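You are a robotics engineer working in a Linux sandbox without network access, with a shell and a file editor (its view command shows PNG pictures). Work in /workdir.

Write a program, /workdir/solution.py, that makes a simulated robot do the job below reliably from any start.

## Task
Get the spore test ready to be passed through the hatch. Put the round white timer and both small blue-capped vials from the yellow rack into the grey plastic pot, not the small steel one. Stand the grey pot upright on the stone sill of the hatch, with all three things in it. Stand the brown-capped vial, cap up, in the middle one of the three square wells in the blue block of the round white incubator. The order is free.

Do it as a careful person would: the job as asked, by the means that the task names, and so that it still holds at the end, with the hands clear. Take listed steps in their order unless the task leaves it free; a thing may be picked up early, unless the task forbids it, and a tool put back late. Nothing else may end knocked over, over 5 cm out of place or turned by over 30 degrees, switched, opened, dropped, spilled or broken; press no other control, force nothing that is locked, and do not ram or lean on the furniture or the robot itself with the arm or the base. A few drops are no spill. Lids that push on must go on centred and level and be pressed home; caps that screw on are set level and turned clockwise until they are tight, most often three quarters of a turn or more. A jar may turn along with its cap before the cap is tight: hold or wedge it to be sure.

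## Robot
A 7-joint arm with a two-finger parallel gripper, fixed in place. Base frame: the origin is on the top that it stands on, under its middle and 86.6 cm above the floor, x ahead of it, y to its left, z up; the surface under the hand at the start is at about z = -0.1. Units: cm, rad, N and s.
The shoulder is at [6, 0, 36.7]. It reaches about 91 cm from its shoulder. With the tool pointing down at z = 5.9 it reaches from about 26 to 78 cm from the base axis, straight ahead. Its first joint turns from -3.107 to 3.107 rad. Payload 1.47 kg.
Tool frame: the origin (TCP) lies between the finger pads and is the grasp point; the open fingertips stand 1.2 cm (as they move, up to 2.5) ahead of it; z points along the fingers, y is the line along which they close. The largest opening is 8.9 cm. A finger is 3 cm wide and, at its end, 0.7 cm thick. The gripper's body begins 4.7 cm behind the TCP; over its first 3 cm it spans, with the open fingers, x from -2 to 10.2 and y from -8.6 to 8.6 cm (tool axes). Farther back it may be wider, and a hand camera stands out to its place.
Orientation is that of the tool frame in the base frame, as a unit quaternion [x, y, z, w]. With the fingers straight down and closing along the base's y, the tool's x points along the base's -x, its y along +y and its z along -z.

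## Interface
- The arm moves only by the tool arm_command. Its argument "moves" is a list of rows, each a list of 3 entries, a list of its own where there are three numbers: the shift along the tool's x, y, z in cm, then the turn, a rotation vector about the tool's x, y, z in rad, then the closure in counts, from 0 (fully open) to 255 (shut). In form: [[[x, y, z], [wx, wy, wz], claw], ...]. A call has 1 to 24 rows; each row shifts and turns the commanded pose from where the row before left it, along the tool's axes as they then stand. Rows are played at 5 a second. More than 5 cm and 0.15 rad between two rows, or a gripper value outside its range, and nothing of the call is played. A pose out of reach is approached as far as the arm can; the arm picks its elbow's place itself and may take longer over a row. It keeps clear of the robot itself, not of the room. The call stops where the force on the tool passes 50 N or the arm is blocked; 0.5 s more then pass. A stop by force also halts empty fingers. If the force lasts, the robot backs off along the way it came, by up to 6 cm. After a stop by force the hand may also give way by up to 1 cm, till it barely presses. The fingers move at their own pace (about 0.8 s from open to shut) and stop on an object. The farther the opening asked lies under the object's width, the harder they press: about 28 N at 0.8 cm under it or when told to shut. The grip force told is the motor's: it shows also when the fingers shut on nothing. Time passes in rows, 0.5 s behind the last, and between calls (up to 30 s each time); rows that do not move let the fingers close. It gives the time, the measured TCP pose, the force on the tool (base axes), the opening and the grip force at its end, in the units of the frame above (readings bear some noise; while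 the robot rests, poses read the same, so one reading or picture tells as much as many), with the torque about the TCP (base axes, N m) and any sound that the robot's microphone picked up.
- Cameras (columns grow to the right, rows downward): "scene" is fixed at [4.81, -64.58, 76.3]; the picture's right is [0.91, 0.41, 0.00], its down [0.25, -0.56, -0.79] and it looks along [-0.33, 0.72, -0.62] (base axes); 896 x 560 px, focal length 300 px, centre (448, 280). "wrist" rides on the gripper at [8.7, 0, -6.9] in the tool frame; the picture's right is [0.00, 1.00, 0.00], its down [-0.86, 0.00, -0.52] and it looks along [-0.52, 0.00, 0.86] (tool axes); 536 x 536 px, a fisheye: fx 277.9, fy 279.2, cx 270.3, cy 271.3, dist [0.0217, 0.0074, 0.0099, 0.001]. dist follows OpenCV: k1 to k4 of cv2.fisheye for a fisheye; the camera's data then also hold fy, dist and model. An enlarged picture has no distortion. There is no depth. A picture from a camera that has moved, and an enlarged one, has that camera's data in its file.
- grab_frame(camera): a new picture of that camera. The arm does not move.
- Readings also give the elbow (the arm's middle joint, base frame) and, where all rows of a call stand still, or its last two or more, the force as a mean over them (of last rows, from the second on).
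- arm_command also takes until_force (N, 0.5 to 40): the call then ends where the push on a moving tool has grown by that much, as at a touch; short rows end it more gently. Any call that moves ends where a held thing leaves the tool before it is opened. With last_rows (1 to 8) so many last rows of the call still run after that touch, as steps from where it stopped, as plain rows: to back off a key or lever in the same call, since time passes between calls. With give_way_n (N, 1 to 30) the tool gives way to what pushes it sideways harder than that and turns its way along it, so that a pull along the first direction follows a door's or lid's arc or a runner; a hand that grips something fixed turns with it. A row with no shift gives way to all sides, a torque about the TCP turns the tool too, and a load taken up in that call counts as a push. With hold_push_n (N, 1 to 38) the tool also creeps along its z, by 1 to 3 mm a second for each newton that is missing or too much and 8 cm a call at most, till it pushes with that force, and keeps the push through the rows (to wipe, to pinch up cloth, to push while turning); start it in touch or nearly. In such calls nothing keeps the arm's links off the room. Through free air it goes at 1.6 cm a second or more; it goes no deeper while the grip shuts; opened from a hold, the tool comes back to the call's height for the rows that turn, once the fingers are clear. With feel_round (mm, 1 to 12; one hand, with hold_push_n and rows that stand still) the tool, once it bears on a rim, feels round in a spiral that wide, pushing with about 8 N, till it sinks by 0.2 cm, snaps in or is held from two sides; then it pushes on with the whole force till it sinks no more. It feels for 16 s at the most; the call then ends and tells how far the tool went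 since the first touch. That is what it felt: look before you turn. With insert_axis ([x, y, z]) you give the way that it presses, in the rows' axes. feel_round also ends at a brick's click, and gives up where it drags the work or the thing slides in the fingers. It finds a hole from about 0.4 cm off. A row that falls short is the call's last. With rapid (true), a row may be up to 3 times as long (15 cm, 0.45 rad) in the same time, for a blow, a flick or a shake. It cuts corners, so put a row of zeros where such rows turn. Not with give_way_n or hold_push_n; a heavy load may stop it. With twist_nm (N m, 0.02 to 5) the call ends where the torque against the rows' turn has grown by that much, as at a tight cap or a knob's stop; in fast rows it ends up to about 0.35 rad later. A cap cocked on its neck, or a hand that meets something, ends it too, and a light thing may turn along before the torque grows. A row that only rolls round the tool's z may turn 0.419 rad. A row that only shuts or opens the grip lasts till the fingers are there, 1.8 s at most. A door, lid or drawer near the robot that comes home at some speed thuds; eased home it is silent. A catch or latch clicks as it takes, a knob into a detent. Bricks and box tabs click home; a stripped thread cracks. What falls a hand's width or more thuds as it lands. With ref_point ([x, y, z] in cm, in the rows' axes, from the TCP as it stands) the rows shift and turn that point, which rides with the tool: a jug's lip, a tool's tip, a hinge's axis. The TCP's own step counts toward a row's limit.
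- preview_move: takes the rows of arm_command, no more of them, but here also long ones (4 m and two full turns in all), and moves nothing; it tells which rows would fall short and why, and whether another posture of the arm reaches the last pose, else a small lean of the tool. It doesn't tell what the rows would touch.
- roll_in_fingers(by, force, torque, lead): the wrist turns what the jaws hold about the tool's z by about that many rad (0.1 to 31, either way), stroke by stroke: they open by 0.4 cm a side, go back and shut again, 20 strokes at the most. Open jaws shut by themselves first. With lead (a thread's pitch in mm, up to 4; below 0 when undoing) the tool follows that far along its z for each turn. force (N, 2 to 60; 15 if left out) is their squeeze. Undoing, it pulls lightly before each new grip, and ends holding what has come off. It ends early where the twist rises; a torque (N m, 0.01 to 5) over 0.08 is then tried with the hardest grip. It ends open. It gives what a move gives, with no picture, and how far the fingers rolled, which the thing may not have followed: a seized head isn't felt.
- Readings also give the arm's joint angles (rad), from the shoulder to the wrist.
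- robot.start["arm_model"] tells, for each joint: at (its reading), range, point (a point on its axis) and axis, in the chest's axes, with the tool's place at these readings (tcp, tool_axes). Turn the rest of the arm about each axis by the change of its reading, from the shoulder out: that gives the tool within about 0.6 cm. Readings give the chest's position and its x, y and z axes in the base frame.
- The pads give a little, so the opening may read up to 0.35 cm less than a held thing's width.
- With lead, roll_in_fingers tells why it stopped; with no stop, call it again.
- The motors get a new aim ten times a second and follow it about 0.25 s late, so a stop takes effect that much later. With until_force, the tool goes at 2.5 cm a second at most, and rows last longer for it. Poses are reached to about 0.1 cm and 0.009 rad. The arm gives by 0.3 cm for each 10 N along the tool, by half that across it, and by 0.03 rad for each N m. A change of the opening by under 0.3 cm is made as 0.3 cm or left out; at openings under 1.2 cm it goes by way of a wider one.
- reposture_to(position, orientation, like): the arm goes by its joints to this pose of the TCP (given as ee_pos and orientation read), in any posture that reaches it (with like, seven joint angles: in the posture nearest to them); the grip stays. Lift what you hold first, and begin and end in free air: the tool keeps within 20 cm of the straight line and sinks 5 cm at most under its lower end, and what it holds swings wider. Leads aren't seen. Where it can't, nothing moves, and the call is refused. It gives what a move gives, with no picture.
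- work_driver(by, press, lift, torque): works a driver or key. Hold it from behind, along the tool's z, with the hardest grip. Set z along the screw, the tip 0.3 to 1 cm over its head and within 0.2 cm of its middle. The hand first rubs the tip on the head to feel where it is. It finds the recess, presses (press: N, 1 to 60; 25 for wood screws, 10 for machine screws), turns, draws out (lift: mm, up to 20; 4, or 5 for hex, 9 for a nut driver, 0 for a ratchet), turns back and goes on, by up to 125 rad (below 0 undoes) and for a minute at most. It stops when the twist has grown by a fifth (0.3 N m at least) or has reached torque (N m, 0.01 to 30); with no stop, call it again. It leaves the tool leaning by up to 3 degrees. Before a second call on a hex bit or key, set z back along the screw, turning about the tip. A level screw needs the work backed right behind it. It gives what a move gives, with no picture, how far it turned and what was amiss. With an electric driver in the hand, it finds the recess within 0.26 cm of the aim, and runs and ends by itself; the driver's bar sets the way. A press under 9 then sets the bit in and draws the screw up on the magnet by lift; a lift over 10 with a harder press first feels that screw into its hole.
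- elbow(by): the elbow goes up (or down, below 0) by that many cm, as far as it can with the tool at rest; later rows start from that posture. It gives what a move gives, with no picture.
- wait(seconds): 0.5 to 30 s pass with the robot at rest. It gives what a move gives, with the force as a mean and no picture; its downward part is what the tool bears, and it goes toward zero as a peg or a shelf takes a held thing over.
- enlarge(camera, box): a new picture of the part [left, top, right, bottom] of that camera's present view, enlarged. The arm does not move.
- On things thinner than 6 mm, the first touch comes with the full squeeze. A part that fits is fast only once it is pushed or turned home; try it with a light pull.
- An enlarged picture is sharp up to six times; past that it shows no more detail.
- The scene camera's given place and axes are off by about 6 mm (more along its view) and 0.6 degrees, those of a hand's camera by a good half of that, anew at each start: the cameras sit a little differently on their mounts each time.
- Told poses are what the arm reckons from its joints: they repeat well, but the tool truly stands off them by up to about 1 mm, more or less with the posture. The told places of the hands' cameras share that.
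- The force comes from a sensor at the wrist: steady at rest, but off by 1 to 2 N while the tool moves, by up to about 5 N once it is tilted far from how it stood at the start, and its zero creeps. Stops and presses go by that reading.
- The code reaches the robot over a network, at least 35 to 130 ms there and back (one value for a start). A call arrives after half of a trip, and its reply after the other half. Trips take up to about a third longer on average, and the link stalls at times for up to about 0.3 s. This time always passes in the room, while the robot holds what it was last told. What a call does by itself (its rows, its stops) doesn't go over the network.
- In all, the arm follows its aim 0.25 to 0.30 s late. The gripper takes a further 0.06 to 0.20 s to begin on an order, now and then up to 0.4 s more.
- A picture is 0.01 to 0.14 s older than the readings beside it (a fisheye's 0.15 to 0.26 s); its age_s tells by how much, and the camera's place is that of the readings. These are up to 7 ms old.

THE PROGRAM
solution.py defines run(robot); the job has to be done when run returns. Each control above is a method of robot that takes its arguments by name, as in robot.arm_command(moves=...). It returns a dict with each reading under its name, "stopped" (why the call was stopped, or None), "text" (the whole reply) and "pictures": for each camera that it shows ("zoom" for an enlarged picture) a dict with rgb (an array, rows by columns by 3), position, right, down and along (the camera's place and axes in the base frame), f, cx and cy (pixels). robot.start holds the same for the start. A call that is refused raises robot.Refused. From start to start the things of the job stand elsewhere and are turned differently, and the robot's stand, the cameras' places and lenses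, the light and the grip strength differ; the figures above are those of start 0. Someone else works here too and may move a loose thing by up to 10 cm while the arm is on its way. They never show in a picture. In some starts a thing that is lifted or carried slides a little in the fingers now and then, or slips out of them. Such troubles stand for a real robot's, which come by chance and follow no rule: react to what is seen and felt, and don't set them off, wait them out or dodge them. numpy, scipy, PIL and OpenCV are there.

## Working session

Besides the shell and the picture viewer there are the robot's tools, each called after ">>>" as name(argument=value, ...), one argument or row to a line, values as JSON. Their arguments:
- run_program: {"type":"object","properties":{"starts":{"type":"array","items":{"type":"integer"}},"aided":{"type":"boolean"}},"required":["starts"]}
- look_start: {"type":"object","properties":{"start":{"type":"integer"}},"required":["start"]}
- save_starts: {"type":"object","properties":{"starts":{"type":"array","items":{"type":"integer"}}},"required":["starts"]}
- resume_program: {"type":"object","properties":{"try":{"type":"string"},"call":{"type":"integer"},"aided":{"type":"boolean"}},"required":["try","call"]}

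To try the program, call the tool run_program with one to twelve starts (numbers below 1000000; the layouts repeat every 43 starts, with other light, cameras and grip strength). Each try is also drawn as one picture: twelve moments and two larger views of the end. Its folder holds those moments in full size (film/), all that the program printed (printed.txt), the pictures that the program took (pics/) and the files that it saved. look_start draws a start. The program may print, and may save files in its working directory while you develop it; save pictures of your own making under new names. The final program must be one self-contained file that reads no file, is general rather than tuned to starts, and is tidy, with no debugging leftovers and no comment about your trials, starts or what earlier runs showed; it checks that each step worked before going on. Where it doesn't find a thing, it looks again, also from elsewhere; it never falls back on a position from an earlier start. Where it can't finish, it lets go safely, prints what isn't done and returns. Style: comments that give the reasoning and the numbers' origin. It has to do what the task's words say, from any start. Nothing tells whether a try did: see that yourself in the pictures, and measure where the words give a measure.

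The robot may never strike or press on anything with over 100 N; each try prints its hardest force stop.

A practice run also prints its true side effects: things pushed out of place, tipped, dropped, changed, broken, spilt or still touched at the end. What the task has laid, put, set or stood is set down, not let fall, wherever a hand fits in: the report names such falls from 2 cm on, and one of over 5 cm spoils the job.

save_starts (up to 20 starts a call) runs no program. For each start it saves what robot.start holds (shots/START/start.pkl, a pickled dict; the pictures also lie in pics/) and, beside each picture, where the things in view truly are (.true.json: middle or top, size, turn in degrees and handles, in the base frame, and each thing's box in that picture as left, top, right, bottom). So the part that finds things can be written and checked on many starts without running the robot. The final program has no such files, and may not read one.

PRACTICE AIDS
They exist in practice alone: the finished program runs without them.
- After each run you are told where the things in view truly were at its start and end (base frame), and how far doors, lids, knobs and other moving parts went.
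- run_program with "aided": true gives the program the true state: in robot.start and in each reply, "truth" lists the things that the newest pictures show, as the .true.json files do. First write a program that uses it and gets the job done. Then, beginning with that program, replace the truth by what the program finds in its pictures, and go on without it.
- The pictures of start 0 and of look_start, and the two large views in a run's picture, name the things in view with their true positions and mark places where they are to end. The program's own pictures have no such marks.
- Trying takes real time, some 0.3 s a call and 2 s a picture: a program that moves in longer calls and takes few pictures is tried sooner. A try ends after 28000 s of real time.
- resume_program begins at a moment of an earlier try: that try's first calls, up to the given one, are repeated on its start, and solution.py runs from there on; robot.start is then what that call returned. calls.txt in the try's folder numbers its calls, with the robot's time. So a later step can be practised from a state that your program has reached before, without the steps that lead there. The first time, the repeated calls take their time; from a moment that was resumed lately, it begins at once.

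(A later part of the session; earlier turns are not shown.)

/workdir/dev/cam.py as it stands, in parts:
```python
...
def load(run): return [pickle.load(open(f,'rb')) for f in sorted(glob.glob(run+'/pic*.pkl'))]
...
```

```bash
cd /workdir && cat src/50_job.py
```

```text
# ---------------------------------------------------------------------------- the job

# Where the first pictures are taken from: distance from the shoulder toward the rack, height, and
# the hand's facing and tilt.  The rack stands on the open counter, so there is room above it even
# before the walls are known, and the turns between the pictures calibrate the camera.
SURVEY = ((36, 25, 0.0, 0.1), (36, 26, -2.2, 0.7), (56, 18, -0.3, 0.7),
          (56, 26, 1.7, 1.1), (32, 26, 1.3, 1.0), (40, 26, 2.7, 0.7))
Goal = namedtuple("Goal", "foot cost")


class Job:
    def __init__(self, robot):
        self.robot, self.hand = robot, Hand(robot)
        self.eyes = Eyes(robot, self.hand)
        self.bearing = self.counter = self.hatch = self.rack = self.block = None
        self.corridor = []                              # stands in for the walls until they are found
        self.bare = np.zeros((0, 3))                    # places on the counter with nothing on them
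        self.things = []
        self.held = self.grip = None
        self.riders = []                                # what lies in the held thing
        self.failures = Counter()
        self.shunned = []                               # grasps that failed: (place, closing line)

    # ------------------------------------------------------------------------ what is where

    def all(self, kind):
        return [thing for thing in self.things if isinstance(thing, kind)]

    def one(self, kind):
        return next(iter(self.all(kind)), None)

    def contents(self, thing):
        return [other for other in self.things
                if isinstance(thing, Pot) and other is not thing and thing.holds(other.middle)]

    def well(self):
        return self.block.centre - (BLOCK_TOP - WELL_FLOOR) * UP

    def in_well(self, vial):
        # The well lets a vial lean by 13 degrees at most, which puts its cap 0.9 off the middle.
        off = vial.cap - self.well() - (VIAL_LENGTH - CAP_LENGTH / 2) * UP
        return np.linalg.norm(off[:2]) < 1.1 and abs(off[2]) < 0.9

    def on_sill(self, pot):
        x, y, z = self.hatch.inward(pot.foot)
        return (pot.axis[2] > 0.99 and abs(z - SILL_HEIGHT) < 1
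                and -HATCH_WIDTH + 8 < x < -8 and POT_FOOT + 2 < y < SILL_DEPTH - POT_FOOT)

    def obstacles(self, *without):
        # The counter is told half a centimetre low: fingertips must come close to it.
        floor = 10 if self.counter is None else self.counter - 0.5
        found = STAND + [lambda p: p[..., 2] - floor]
        found += self.hatch.obstacles() if self.hatch else self.corridor
        if self.rack:
            for width, top in ((RACK_BAR, 0), (RACK_WIDTH, RACK_FLOOR - RACK_TOP - 0.5)):
                found.append(box((-RACK_LENGTH / 2, -width / 2, -RACK_TOP), (RACK_LENGTH / 2, width / 2, top),
                                 self.rack.centre, self.rack.yaw))
        if self.block:
            found.append(post(self.block.centre, INCUBATOR_RADIUS))
        gone = [*without, self.held, *self.riders]
        return found + [thing.distance for thing in self.things if thing not in gone]

    # ------------------------------------------------------------------------ looking

    def go(self, place, axes):
        way = self.hand.best_way(place[None, None], axes[None], np.zeros(1), self.obstacles(),
                                 self.hand.opening, self.hand.load)
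        if way:
            self.hand.travel(way, self.obstacles())
        return way

    def look_at(self, point, size=None, slant=0.55, distance=22, count=2):
        """Pictures of `point` from `count` sides, about `slant` off the vertical; enlarged to
        `size` cm if that is given."""
        hand, views = self.hand, []
        # The point is to show clear of the fingers, or, with an empty hand, just ahead of them.
        aims = (0.13,) if self.held else (0.13, 0.42)
        facings, slants, aims = np.array(list(itertools.product(
            np.arange(16) * np.pi / 8, (-0.45, -0.25, 0, 0.25, 0.45, 0.65), aims))).T
        axes = np.array([tool_axes(*pose) for pose in zip(facings, slants + aims)])
        sights = np.array([-tool @ tilted(aim) for tool, aim in zip(axes, aims)])
        places = point - distance * sights - axes @ CAMERA
        cost = np.abs(np.abs(slants) - slant) + 0.3 * aims
        for _ in range(count):
            way = hand.best_way(places[:, None], axes, cost, self.obstacles(), hand.opening, hand.load)
            if not way:
                break
            hand.travel(way, self.obstacles())
            views.append(self.eyes.look(point, size, self.screens()))
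            apart = np.arccos(np.clip(sights @ sights[way.index], -1, 1))
            cost = cost + 3 * np.maximum(1.4 * slant - apart, 0)
        return views

    def screens(self):
        return [self.in_hand().rings()] if self.held else []

    def survey(self):
        """Finds everything afresh."""
        hand = self.hand
        hand.grip(WIDE_OPEN)
        if self.bearing is None:
            self.get_bearings()
        views = []
        for reach, height, facing, tilt in SURVEY:
            place = hand.arm.shoulder * [1, 1, 0] + reach * heading(self.bearing) + height * UP
            if self.go(place, tool_axes(self.bearing + facing, tilt)):
                views.append(self.eyes.snap())
        if self.hatch is None:
            self.eyes.fix, self.counter = calibrate(views)
            self.hatch = find_hatch(views, self.counter)
        self.bare = find_bare(views, self.counter)
        self.rack = find_rack(views, self.counter)
        self.block = find_block(views, self.counter)
        self.things = find_round_things(views, self.counter, self.hatch)
        close = self.look_at(self.block.centre, size=14, slant=0.3, distance=18)
        self.block = find_block(close, self.counter, self.block)
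        views += close + self.look_at(self.one(Pot).middle, slant=0.25, distance=20)
        self.things += find_vials(views, self.counter)

    def get_bearings(self):
        """The rack lies along the counter.  Until the walls are found, the arm strays no farther
        to either side of that line than it already is, or than the survey needs."""
        hand = self.hand
        rack = find_rack([View(picture) for picture in self.robot.start["pictures"].values()], 0)
        self.bearing = azimuth(rack.centre - hand.arm.shoulder)
        centres, radii, wanted = hand.arm.balls(hand.posture[None], hand_balls(hand.opening))
        for side in heading(rack.yaw + np.array([0.5, -0.5]) * np.pi):
            limit = max((centres @ side + radii + wanted).max(), rack.centre @ side + 31)
            self.corridor.append(lambda p, side=side, limit=limit: limit - p @ side)

    def confirm(self, thing):
        """Makes sure from where the hand is that `thing` still stands in its place, and mends
        that place by what little it is off."""
        view = self.eyes.look(thing.middle, thing.close_up, self.screens())
        seen = refit(thing, [view])
        if seen is None:
            raise Trouble(f"the {thing.name} isn't where it was")
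        shift = seen.foot - thing.foot
        for part in [thing] + self.contents(thing):
            part.foot = part.foot + shift
        return shift

    def inspect(self, vial):
        """A vial is small and may lean or lie, so it gets a close look from two sides."""
        seen = fit_vial(self.look_at(vial.middle, size=10), vial, self.counter)
        if seen is None:
            raise Trouble(f"the {vial.name} isn't where it was")
        vial.foot, vial.axis = seen.foot, seen.axis

    # ------------------------------------------------------------------------ choosing a grip

    def way_to_take(self, thing, grip):
        places, axes = thing.tool_poses(grip)
        cost = 0.5 * np.abs(axes[:, 2, 1] - (0 if thing.lies else grip.axis[1]))
        for place, line in self.shunned:
            cost += 0.4 * (np.linalg.norm(places - place, axis=1) < 4) * (np.abs(axes[:, :, 1] @ line) > 0.85)
        return self.hand.best_way(np.stack([places + axes @ grip.way, places], 1), axes, cost,
                                  self.obstacles(thing), grip.opening)

    def way_to_put(self, thing, grip, goals, drop):
        """Straight down by `drop` onto one of the goals, and away again with open fingers."""
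        poses = [thing.placed(goal.foot).tool_poses(grip) for goal in goals]
        places, axes = (np.concatenate(part) for part in zip(*poses))
        cost = np.repeat([goal.cost for goal in goals], len(places) // len(goals))
        return self.hand.best_way(np.stack([places + drop * UP, places, places + axes @ grip.way], 1), axes,
                                  cost, self.obstacles(thing, *self.contents(thing)), grip.release)

    def choose_grip(self, thing, goals, drop):
        """The grip that leaves most room both where the thing is and where it is to go."""
        best, best_merit = None, -np.inf
        for grip in thing.grips():
            if 2 - grip.cost < best_merit + 0.25:       # it couldn't be much better
                continue
            take = self.way_to_take(thing, grip)
            put = take and goals and self.way_to_put(thing, grip, goals, drop)
            if put and take.merit + put.merit - grip.cost > best_merit:
                best, best_merit = (grip, take), take.merit + put.merit - grip.cost
        if best is None:
            raise Trouble(f"no grip on the {thing.name} has room")
        return best

    # ------------------------------------------------------------------------ taking and putting

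    def in_hand(self):
        place, axes = self.hand.measured()
        return self.held.placed(place + axes @ self.grip.foot, axes @ self.grip.axis)

    def holding(self):
        return bool(self.held) and self.held.width[0] < self.hand.opening < self.held.width[1]

    def hold(self, thing, grip):
        """Notes how `thing` sits in the fingers, or with None that they are empty."""
        if thing is not self.held:
            self.riders = self.contents(thing)
        self.held, self.grip = thing, grip
        self.hand.load, self.hand.level = NO_LOAD, None
        if thing:
            points = thing.placed(grip.foot, grip.axis).rings(count=12)
            self.hand.load = np.column_stack([points, np.zeros(len(points)), np.ones(len(points))])
            self.hand.level = grip.axis if isinstance(thing, Pot) and not thing.lies else None

    def take(self, thing, grip, way):
        hand = self.hand
        hand.grip(grip.opening)
        hand.travel(way, self.obstacles())
        above, place = way.stops + self.confirm(thing)
        hand.slide(above)
        blocked = hand.slide(place, speed=2.5, until_force=5)
        if not blocked:
            hand.grip(grip.closed)
            self.hold(thing, grip)
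        if not self.holding():
            self.hold(None, None)
            self.shunned.append((place, way.axes[:, 1]))
            hand.grip(grip.opening)
            hand.slide(above)
            raise Trouble(f"the fingers {'met something beside' if blocked else 'missed'} the {thing.name}")
        # A vial leaves its hole along its own axis; what stands under the edge of the robot's
        # plate comes out from under it.
        up = UP if thing.lies else thing.axis
        if tightness(thing.rings() + 3 * up, 0, 1, STAND) < 0.7:
            up = unit(up + 1.2 * heading(azimuth(thing.foot)))
        stopped = hand.slide(place + 0.6 * UP, speed=3) or hand.slide(hand.place + 6 * up, speed=5)
        if stopped or not self.holding():
            raise Trouble(f"lifting the {thing.name} failed ({stopped})")

    def put(self, goals, drop, sight=None, speed=1.5):
        """Sets the held thing down on one of the goals.  `sight` takes a fresh look at what the
        goals belong to and tells how far that is off."""
        hand, thing = self.hand, self.held
        way = self.way_to_put(thing, self.grip, goals, drop)
        if not way:
            raise Trouble(f"there is no room to put the {thing.name}")
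        hand.travel(way, self.obstacles())
        foot = way.stops[1] + way.axes @ self.grip.foot + (sight() if sight else 0)

        # It may have slid in the fingers on the way.
        expected = self.in_hand()
        seen = fit_held(self.eyes.look(expected.middle, thing.close_up), expected, hand.measured())
        if seen:
            place, axes = hand.measured()
            self.hold(thing, self.grip._replace(foot=(seen.foot - place) @ axes, axis=seen.axis @ axes))
        axes = turn(np.cross(hand.axes @ self.grip.axis, UP)) @ hand.axes
        place = foot - axes @ self.grip.foot
        hand.slide(place + drop * UP, axes)

        touched = (hand.slide(place + 0.6 * UP, speed=speed, until_force=4)
                   or hand.slide(place - 1.2 * UP, speed=0.6, until_force=4))
        if not self.holding():
            raise Trouble(f"the {thing.name} slipped out of the fingers")
        if not touched or hand.place[2] > place[2] + 1.3:
            hand.slide(place + drop * UP, speed=4)
            raise Trouble(f"the {thing.name} didn't come to rest where it should")

        # Whatever it holds has come along.
        before = thing.placed(thing.foot, thing.axis)
        spin = self.hand.axes @ self.taken_with.T
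        for rider in self.riders:
            rider.foot, rider.axis = foot + spin @ (rider.foot - before.foot), spin @ rider.axis
        thing.foot, thing.axis = foot, UP
        grip = self.grip
        hand.grip(grip.release)
        self.hold(None, None)
        hand.slide(hand.place + hand.axes @ grip.way, speed=4)

    def carry(self, thing, goals, drop, **how):
        self.take(thing, *self.choose_grip(thing, goals, drop))
        self.taken_with = self.hand.axes
        self.put(goals, drop, **how)
        self.confirm(thing)

    # ------------------------------------------------------------------------ the steps

    def free_spots(self, thing):
        """Bare places on the counter, near where the thing is."""
        others = self.obstacles(thing, *self.contents(thing))
        need = thing.profile[:, 1].max() + 2.5
        room = tightness(self.bare[:, None] + 5 * UP, need, 1, others[:len(STAND)] + others[len(STAND) + 1:])
        spots = self.bare[room > 0]
        away = np.linalg.norm((spots - thing.foot)[:, :2], axis=1)
        return [Goal(spots[k], 0.01 * away[k]) for k in np.argsort(away)[:60:5]]

    def make_ready(self, thing):
        """What has fallen over is first stood up on the counter."""
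        if isinstance(thing, Vial):
            self.inspect(thing)
        if thing.lies:
            self.carry(thing, self.free_spots(thing), 2.5)
            if isinstance(thing, Vial):
                self.inspect(thing)

    def incubate(self, vial):
        def sight():
            seen = find_block([self.eyes.zoom(self.block.centre, 12, self.screens())], self.counter, self.block)
            if seen is None:
                raise Trouble("the incubator isn't where it was")
            shift, self.block = seen.centre - self.block.centre, seen
            return shift

        self.carry(vial, [Goal(self.well(), 0)], BLOCK_TOP - WELL_FLOOR + 1.3, sight=sight, speed=0.6)

    def pack(self, thing):
        # The timer goes to one side of the pot's floor.  That leaves a sickle for the vials, the
        # first of which keeps off its widest place, so that the second finds room as well.
        pot, timer = self.one(Pot), self.one(Timer)
        inside = self.contents(pot)
        radii = (1.2,) if thing is timer else (3.5, 3.75)
        goals = []
        for radius, angle in itertools.product(radii, np.arange(36) * np.pi / 18):
            foot = pot.at(POT_FLOOR) + radius * heading(angle)
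            gap = min([other.distance(thing.placed(foot).rings()).min() for other in inside], default=1)
            cost = max(0.7 - gap, 0)
            if inside == [timer]:
                cost += 2 * abs(abs(wrap(angle - azimuth(pot.foot - timer.foot))) - 0.35)
            goals.append(Goal(foot, cost))
        if inside:
            goals = sorted(goals, key=lambda goal: goal.cost)[:30]
        self.carry(thing, goals, POT_HEIGHT + 1.3, sight=lambda: self.confirm(pot))

    def shelve(self, pot):
        # Near the jamb the sill is in easy reach; the pot goes well in from its edge.
        goals = [Goal(self.hatch.outward([x, 12, SILL_HEIGHT]), 0.01 * abs(x + 20)) for x in (-14, -20, -26, -32)]
        self.carry(pot, goals, 2.0)

    def open_steps(self):
        pot, timer, brown = self.one(Pot), self.one(Timer), self.one(BrownVial)
        steps = [(brown, self.incubate)] if not self.in_well(brown) else []
        steps += [(thing, self.pack) for thing in [timer] + self.all(BlueVial) if thing not in self.contents(pot)]
        if not self.on_sill(pot):
            steps.append((pot, self.shelve))
        return [(thing, step) for thing, step in steps if self.failures[thing.name] < 4]

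    def recover(self):
        if self.holding():
            self.put(self.free_spots(self.held), 2.5)
        self.hold(None, None)
        self.robot.wait(seconds=2)

    def work(self):
        for _ in range(6):
            self.survey()
            steps = self.open_steps()
            if not steps:
                return
            for thing, step in steps:
                try:
                    self.make_ready(thing)
                    step(thing)
                except Trouble as trouble:
                    print(f"Looking again: {trouble}.")
                    self.failures[thing.name] += 1
                    self.recover()
                    break


def run(robot):
    Job(robot).work()
```

```bash
cd /workdir && cat dev/build.sh dev/log.py dev/stub.py dev/lib.py dev/t18.py dev/par.sh; ls shots | tr '\n' ' '; ls shots/1 shots/1/pics; ls pics | head; find runs -name '*.png' | wc -l
```

```text
#!/bin/bash
cd /workdir
case $1 in
 stub) cat src/*.py dev/log.py dev/stub.py > solution.py;;
 log) cat src/*.py dev/log.py > solution.py;;
 *) cat src/*.py > solution.py;;
esac
python -m pyflakes solution.py 2>/dev/null | head; python -c "import ast;ast.parse(open('solution.py').read())"; wc -l solution.py

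# ---- development harness: logs pictures and truth
import pickle, time
np.set_printoptions(precision=2,suppress=True,linewidth=200)
BLUE=['blue-capped control spore vial','blue-capped processed spore vial']; BROWN='brown-capped processed spore vial'
NAMES={'grey pot':['drip pot'],'timer':['kitchen timer'],'steel pot':['gallipot'],'blue-capped vial':BLUE,'brown-capped vial':[BROWN]}
T={}; SUM=[]; PICS=[]; JOB=[None]
class Log:
    def __init__(s,robot):
        s._r=robot; s.start=robot.start; s.Refused=robot.Refused; s.n=0; s.clock=0
        T.update({t['name']:t for t in robot.start.get('truth') or []})
    def __getattr__(s,n):
        def f(**k):
            r=getattr(s._r,n)(**k); s.n+=1; s.clock=r.get('clock',s.clock); J=JOB[0]
            if J and J.held: s.busy=[J.held]+J.riders
            for t in r.get('truth') or []:
                o=T.get(t['name'])
                if o and 'centre' in t and t['name']!='dial':
                    d=np.linalg.norm(np.subtract(t['centre'],o['centre']))
                    if d>0.5 and not ('blue' in t['name'] and np.hypot(*np.subtract(t['centre'],T['drip pot']['centre'])[:2])<6) and not any(t['name'] in NAMES[x.name] for x in s.busy): print('   ! %s moved %.1f t=%s call %d'%(t['name'],d,s.clock,s.n),t['centre'],t['tilt'])
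                T[t['name']]=t
            if J and not J.held and r.get('pictures'): s.busy=[]
            if r.get('pictures') and J:
                import inspect
                PICS.append(dict(n=s.n,kind=list(r['pictures'])[0],stack=[x.function for x in inspect.stack(0)[1:8]],opening=J.hand.opening,pose=J.hand.measured(),
                    held=J.held and (J.held.name,J.grip.foot,J.grip.axis),truth=dict(T),fresh=[t['name'] for t in r.get('truth') or []],clock=s.clock))
            snd=[l for l in r['text'].split('\n') if 'sound' in l]
            if (r.get('stopped') and 'as was asked' not in r['stopped']) or snd: print('   [%s] call %d t=%s'%(n,s.n,s.clock),r['stopped'],r.get('ft_force'),snd)
            return r
        return f
    busy=[]
def true_of(thing):
    c=[T[n] for n in NAMES[thing.name] if n in T]
    if not c: return None
    return min(c,key=lambda t:np.linalg.norm(np.array(t['centre'])-thing.middle))
def wrap_job():
    take0,put0=Job.take,Job.put
    def take(s,thing,grip,way):
        take0(s,thing,grip,way); SUM.append('%s op%.2f'%(thing.name[:5],s.hand.opening))
    def put(s,goals,drop,**k):
        th=s.held; w0=s.way_to_put
        def w(*a):
            r=w0(*a); s.last=r; return r
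        s.way_to_put=w
        g0=s.hand.grip
        def g(o):
            SUM.append('dz%.2f;'%(s.in_hand().foot[2]-th.foot[2])); g0(o)
        s.hand.grip=g
        try: put0(s,goals,drop,**k)
        finally: del s.way_to_put; del s.hand.grip
    Job.take,Job.put=take,put
wrap_job()
def run(robot):
    t=time.process_time(); L=Log(robot); J=JOB[0]=Job(L)
    try: J.work()
    finally:
        pickle.dump(dict(pics=PICS,fix=J.eyes.fix,counter=J.counter),open('log.pkl','wb')); print(*SUM,'end t',L.clock,'calls',L.n,'pics',len(PICS),'cpu %.0f'%(time.process_time()-t))

def tru(kind,n):
    t=T[n]; c=np.array(t['centre'],float)
    if t['tilt']>30 and issubclass(kind,Vial):
        a=heading(np.radians(t['yaw'])); return kind(c-2.8*a,a)
    c[2]=t['foot_top_z'][0]; return kind(c)
def calibrate(views): return np.zeros(6),T['vial rack']['foot_top_z'][0]
find_rack0=find_rack
def find_hatch(views,counter):
    yaw=np.radians(T['hatch sill']['yaw']); o=np.array(T['hatch sill']['top']); o[2]=counter
    return Hatch(o+turn(yaw*UP)@[42,-12.3,0],yaw)
def find_bare(views,counter):
    H=JOB[0].hatch; return H.outward([[x,y,0] for x in range(-10,40,2) for y in range(-45,-8,2)])
def find_rack(views,counter): return find_rack0(views,counter) if JOB[0].bearing is None else Bar(np.array(T['vial rack']['centre'])+1.5*UP,np.radians(T['vial rack']['yaw']))
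def find_block(views,counter,near=None): return Bar(np.array(T['incubator middle well']['top'])+3*UP,np.radians(T['incubator middle well']['yaw']))
def find_round_things(views,counter,hatch): return [tru(k,n) for k,n in ((Pot,'drip pot'),(Timer,'kitchen timer'),(SteelPot,'gallipot')) if n in T]
def find_vials(views,counter): return [tru(BrownVial,BROWN)]+[tru(BlueVial,n) for n in BLUE]
def refit(thing,views):
    s=tru(type(thing),true_of(thing)['name'])
    if np.linalg.norm(s.foot-thing.foot)>0.45: print('  refit',thing.name,s.foot-thing.foot,true_of(thing)['tilt'])
    return s if np.linalg.norm(s.foot-thing.foot)<1.5 else None
def fit_vial(views,vial,counter): return refit(vial,views)
def fit_held(view,thing,pose):
    t=true_of(thing); c=thing.at({'timer':1.7}.get(thing.name,thing.profile[-1,0]/2))
    d=(np.array(t['centre'])-c)@pose[1]
    if np.linalg.norm(d)>(0.5 if thing.name=='grey pot' else 0.2) or t['tilt']>2: print('  held',thing.name,'off',d,'tilt',t['tilt'])
    return None
import sys,os,glob,json,pickle,time
os.chdir('/workdir')
for _f in sorted(glob.glob('src/*.py')): exec(compile(open(_f).read(),_f,'exec'))
np.set_printoptions(precision=2,suppress=True,linewidth=180)
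LAY=pickle.load(open('dev/layouts.pkl','rb'))
def start(i): return pickle.load(open(f'shots/{i}/start.pkl','rb'))
def picture(png):
    P=json.load(open(png[:-4]+'.json')); P['rgb']=np.ascontiguousarray(cv2.imread(png)[...,::-1]); return P
def sheet(ims,cols,out='dev/m1.png',scale=1.0):
    ims=[np.dstack([i]*3) if i.ndim==2 else i for i in ims]
    h=max(i.shape[0] for i in ims); w=max(i.shape[1] for i in ims); rows=(len(ims)+cols-1)//cols
    M=np.zeros((rows*h,cols*w,3),np.uint8)
    for k,i in enumerate(ims): M[k//cols*h:k//cols*h+i.shape[0],k%cols*w:k%cols*w+i.shape[1]]=np.clip(i,0,255)
    if scale!=1: M=cv2.resize(M,None,fx=scale,fy=scale,interpolation=cv2.INTER_AREA if scale<1 else cv2.INTER_CUBIC)
    cv2.imwrite(out,M[...,::-1])
def tool_of(P):
    C=np.column_stack([P['right'],P['down'],P['along']]); M=np.column_stack([[0,1,0],[-0.856,0,-0.517],[-0.517,0,0.856]])
    A=C@M.T; return np.array(P['position'])-A@[8.64,-0.13,-6.76],A
def load_run(run):
    L=pickle.load(open(run+'/log.pkl','rb')); files=sorted(f for f in glob.glob(run+'/pics/*.png') if not os.path.basename(f).startswith('000'))
    assert len(files)==len(L['pics']),(len(files),len(L['pics']))
    for p,f in zip(L['pics'],files): p['file']=f
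    return L['pics']
RUNS=sorted(glob.glob('runs/01[1-9]_*')+glob.glob('runs/0[2-9]?_*')+glob.glob('runs/1??_*'))
def mkview(p,fix=np.zeros(6),held=True):
    place,axes=p['pose']; sc=[place+s@axes.T for s in hand_screens(p['opening'])]
    if p['held'] and held:
        K={'timer':Timer,'grey pot':Pot}.get(p['held'][0],BlueVial); sc.append(K(place+axes@p['held'][1],axes@p['held'][2]).rings())
    return View(picture(p['file']),fix,sc)
def surveys(L):
    out=[]; last=-9
    for k,p in enumerate(L):
        if p['stack'][1]=='survey':
            if k!=last+1: out.append([])
            out[-1].append(k); last=k
    return out
def cal(run):
    f=run+'/cal.pkl'
    if not os.path.exists(f):
        L=load_run(run); pickle.dump(calibrate([mkview(L[k]) for k in surveys(L)[0]]),open(f,'wb'))
    return pickle.load(open(f,'rb'))
def true_hatch(T,z):
    s=np.array(T['hatch sill']['top']); a=np.radians(T['hatch sill']['yaw']); s[2]=z
    return Hatch(s+turn(a*UP)@[42.2,-12.3,0],a)
def truth_thing(kind,t):
    c=np.array(t['centre'],float); c[2]=t['foot_top_z'][0]; return kind(c)
def crop(v,thing,size,out=400,pts=None,cols=None):
    c=v.project(thing.middle); r=np.abs(v.project(thing.middle+size/2*np.vstack([v.axes.T,-v.axes.T])[[0,1,3,4]])-c).max(); s=out/(2*r)
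    M=np.array([[s,0,out/2-s*c[0]],[0,s,out/2-s*c[1]]]); im=cv2.warpAffine(v.rgb,M,(out,out),flags=cv2.INTER_CUBIC)
    if pts is not None:
        for k,p in enumerate(v.project(pts)@M[:,:2].T+M[:,2]): cv2.circle(im,(int(round(p[0])),int(round(p[1]))),1,(255,0,0) if cols is None else cols[k],-1)
    return im
BLUE=['blue-capped control spore vial','blue-capped processed spore vial']; BROWN='brown-capped processed spore vial'
exec(open('/workdir/dev/t17.py').read().split("if __name__")[0])
def scene(T,z,H):
    R=T['vial rack']; w=T['incubator middle well']
    return STAND+H.obstacles()+rackboxes(Bar(np.array(R['centre'])+1.5*UP,np.radians(R['yaw'])))+[post(np.array(w['top'])+3*UP,INCUBATOR_RADIUS)]
def aimed(V):
    A=sum(np.eye(3)-np.outer(v.axes[:,2],v.axes[:,2]) for v in V); return np.linalg.solve(A,sum((np.eye(3)-np.outer(v.axes[:,2],v.axes[:,2]))@v.place for v in V))
if __name__=='__main__':
  for r in RUNS[int(sys.argv[1])::int(sys.argv[2])]:
    L=load_run(r); fix,z=cal(r); t=time.time(); s=r[9:]
    if 'hatch sill' not in L[-1]['truth']: continue
    H=true_hatch(L[-1]['truth'],z); ks=[k for k,p in enumerate(L) if 'inspect' in p['stack']]
    for a,b in zip(ks[::2],ks[1::2]):
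        V=[mkview(L[k],fix) for k in (a,b)]; T=L[b]['truth']; c=aimed(V); n=min(BLUE+[BROWN],key=lambda n:np.linalg.norm(c-T[n]['centre'])); DEBUG.clear()
        F=fit_vial(BrownVial if n==BROWN else BlueVial,V,np.array(T[n]['centre'])+(2*UP if T[n]['tilt']<30 else 0),H,scene(T,z,H))
        s+=' | '+n[1]+n[12]+(' NONE' if F is None else ' %+.2f %+.2f %+.2f t%.0f/%d'%(*(F.middle-T[n]['centre']),np.degrees(np.arccos(F.axis[2])),T[n]['tilt']))+' q'+','.join('%.0f'%(100*d[0]) for d in DEBUG)
    print(s,flush=True)
#!/bin/bash
OMP_NUM_THREADS=1 python $1 0 2 $2 > /tmp/a.txt 2>&1 &
OMP_NUM_THREADS=1 python $1 1 2 $2 > /tmp/b.txt 2>&1; wait; cat /tmp/a.txt /tmp/b.txt
0 1 10 11 12 13 14 15 16 17 18 19 2 20 21 22 23 24 25 26 27 28 29 3 30 31 32 33 34 35 36 37 38 39 4 40 41 42 43 44 45 46 47 48 49 5 50 51 52 53 54 55 56 57 58 59 6 7 8 9 shots/1:
pics
start.pkl

shots/1/pics:
000_scene.json
000_scene.png
000_scene.true.json
000_wrist.json
000_wrist.png
000_wrist.true.json
41
```

View /workdir/runs/013_start10/film.png

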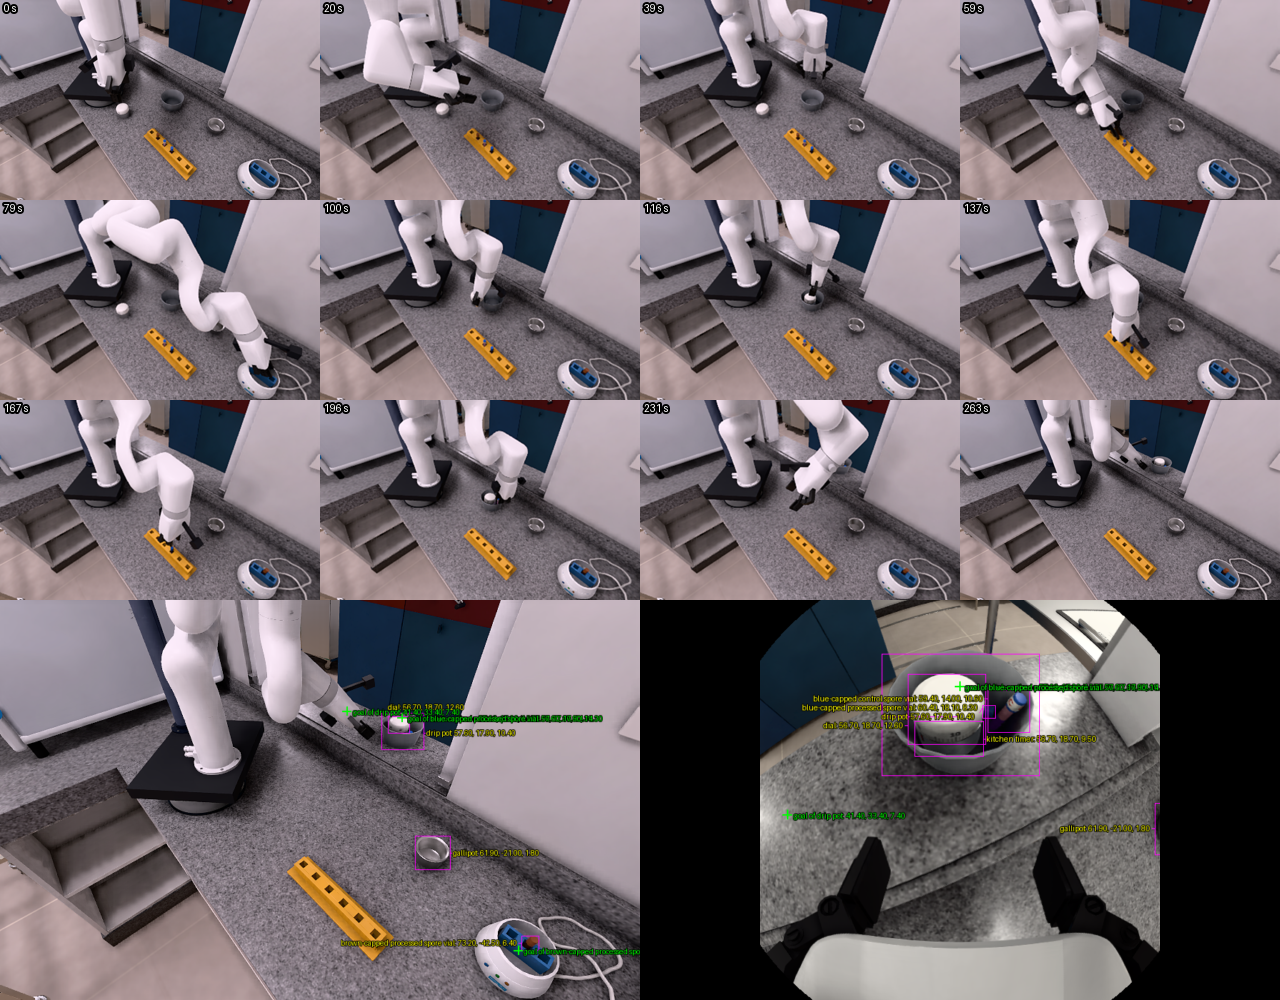

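```bash
cd /workdir && python -c "
import json
for t in json.load(open('shots/1/pics/000_scene.true.json')): print(t)
" 2>&1 | cut -c1-330; python -c "import cloudpickle" ; python -c "import dill"; python -m pyflakes --version; df -h /workdir | tail -1; nproc
```

```text
time_s
things
/dev/vda        252G  1.8G   80G   3% /
2Traceback (most recent call last):
  File "<string>", line 1, in <module>
    import cloudpickle
ModuleNotFoundError: No module named 'cloudpickle'
Traceback (most recent call last):
  File "<string>", line 1, in <module>
    import dill
ModuleNotFoundError: No module named 'dill'
python3.13: No module named pyflakes
```

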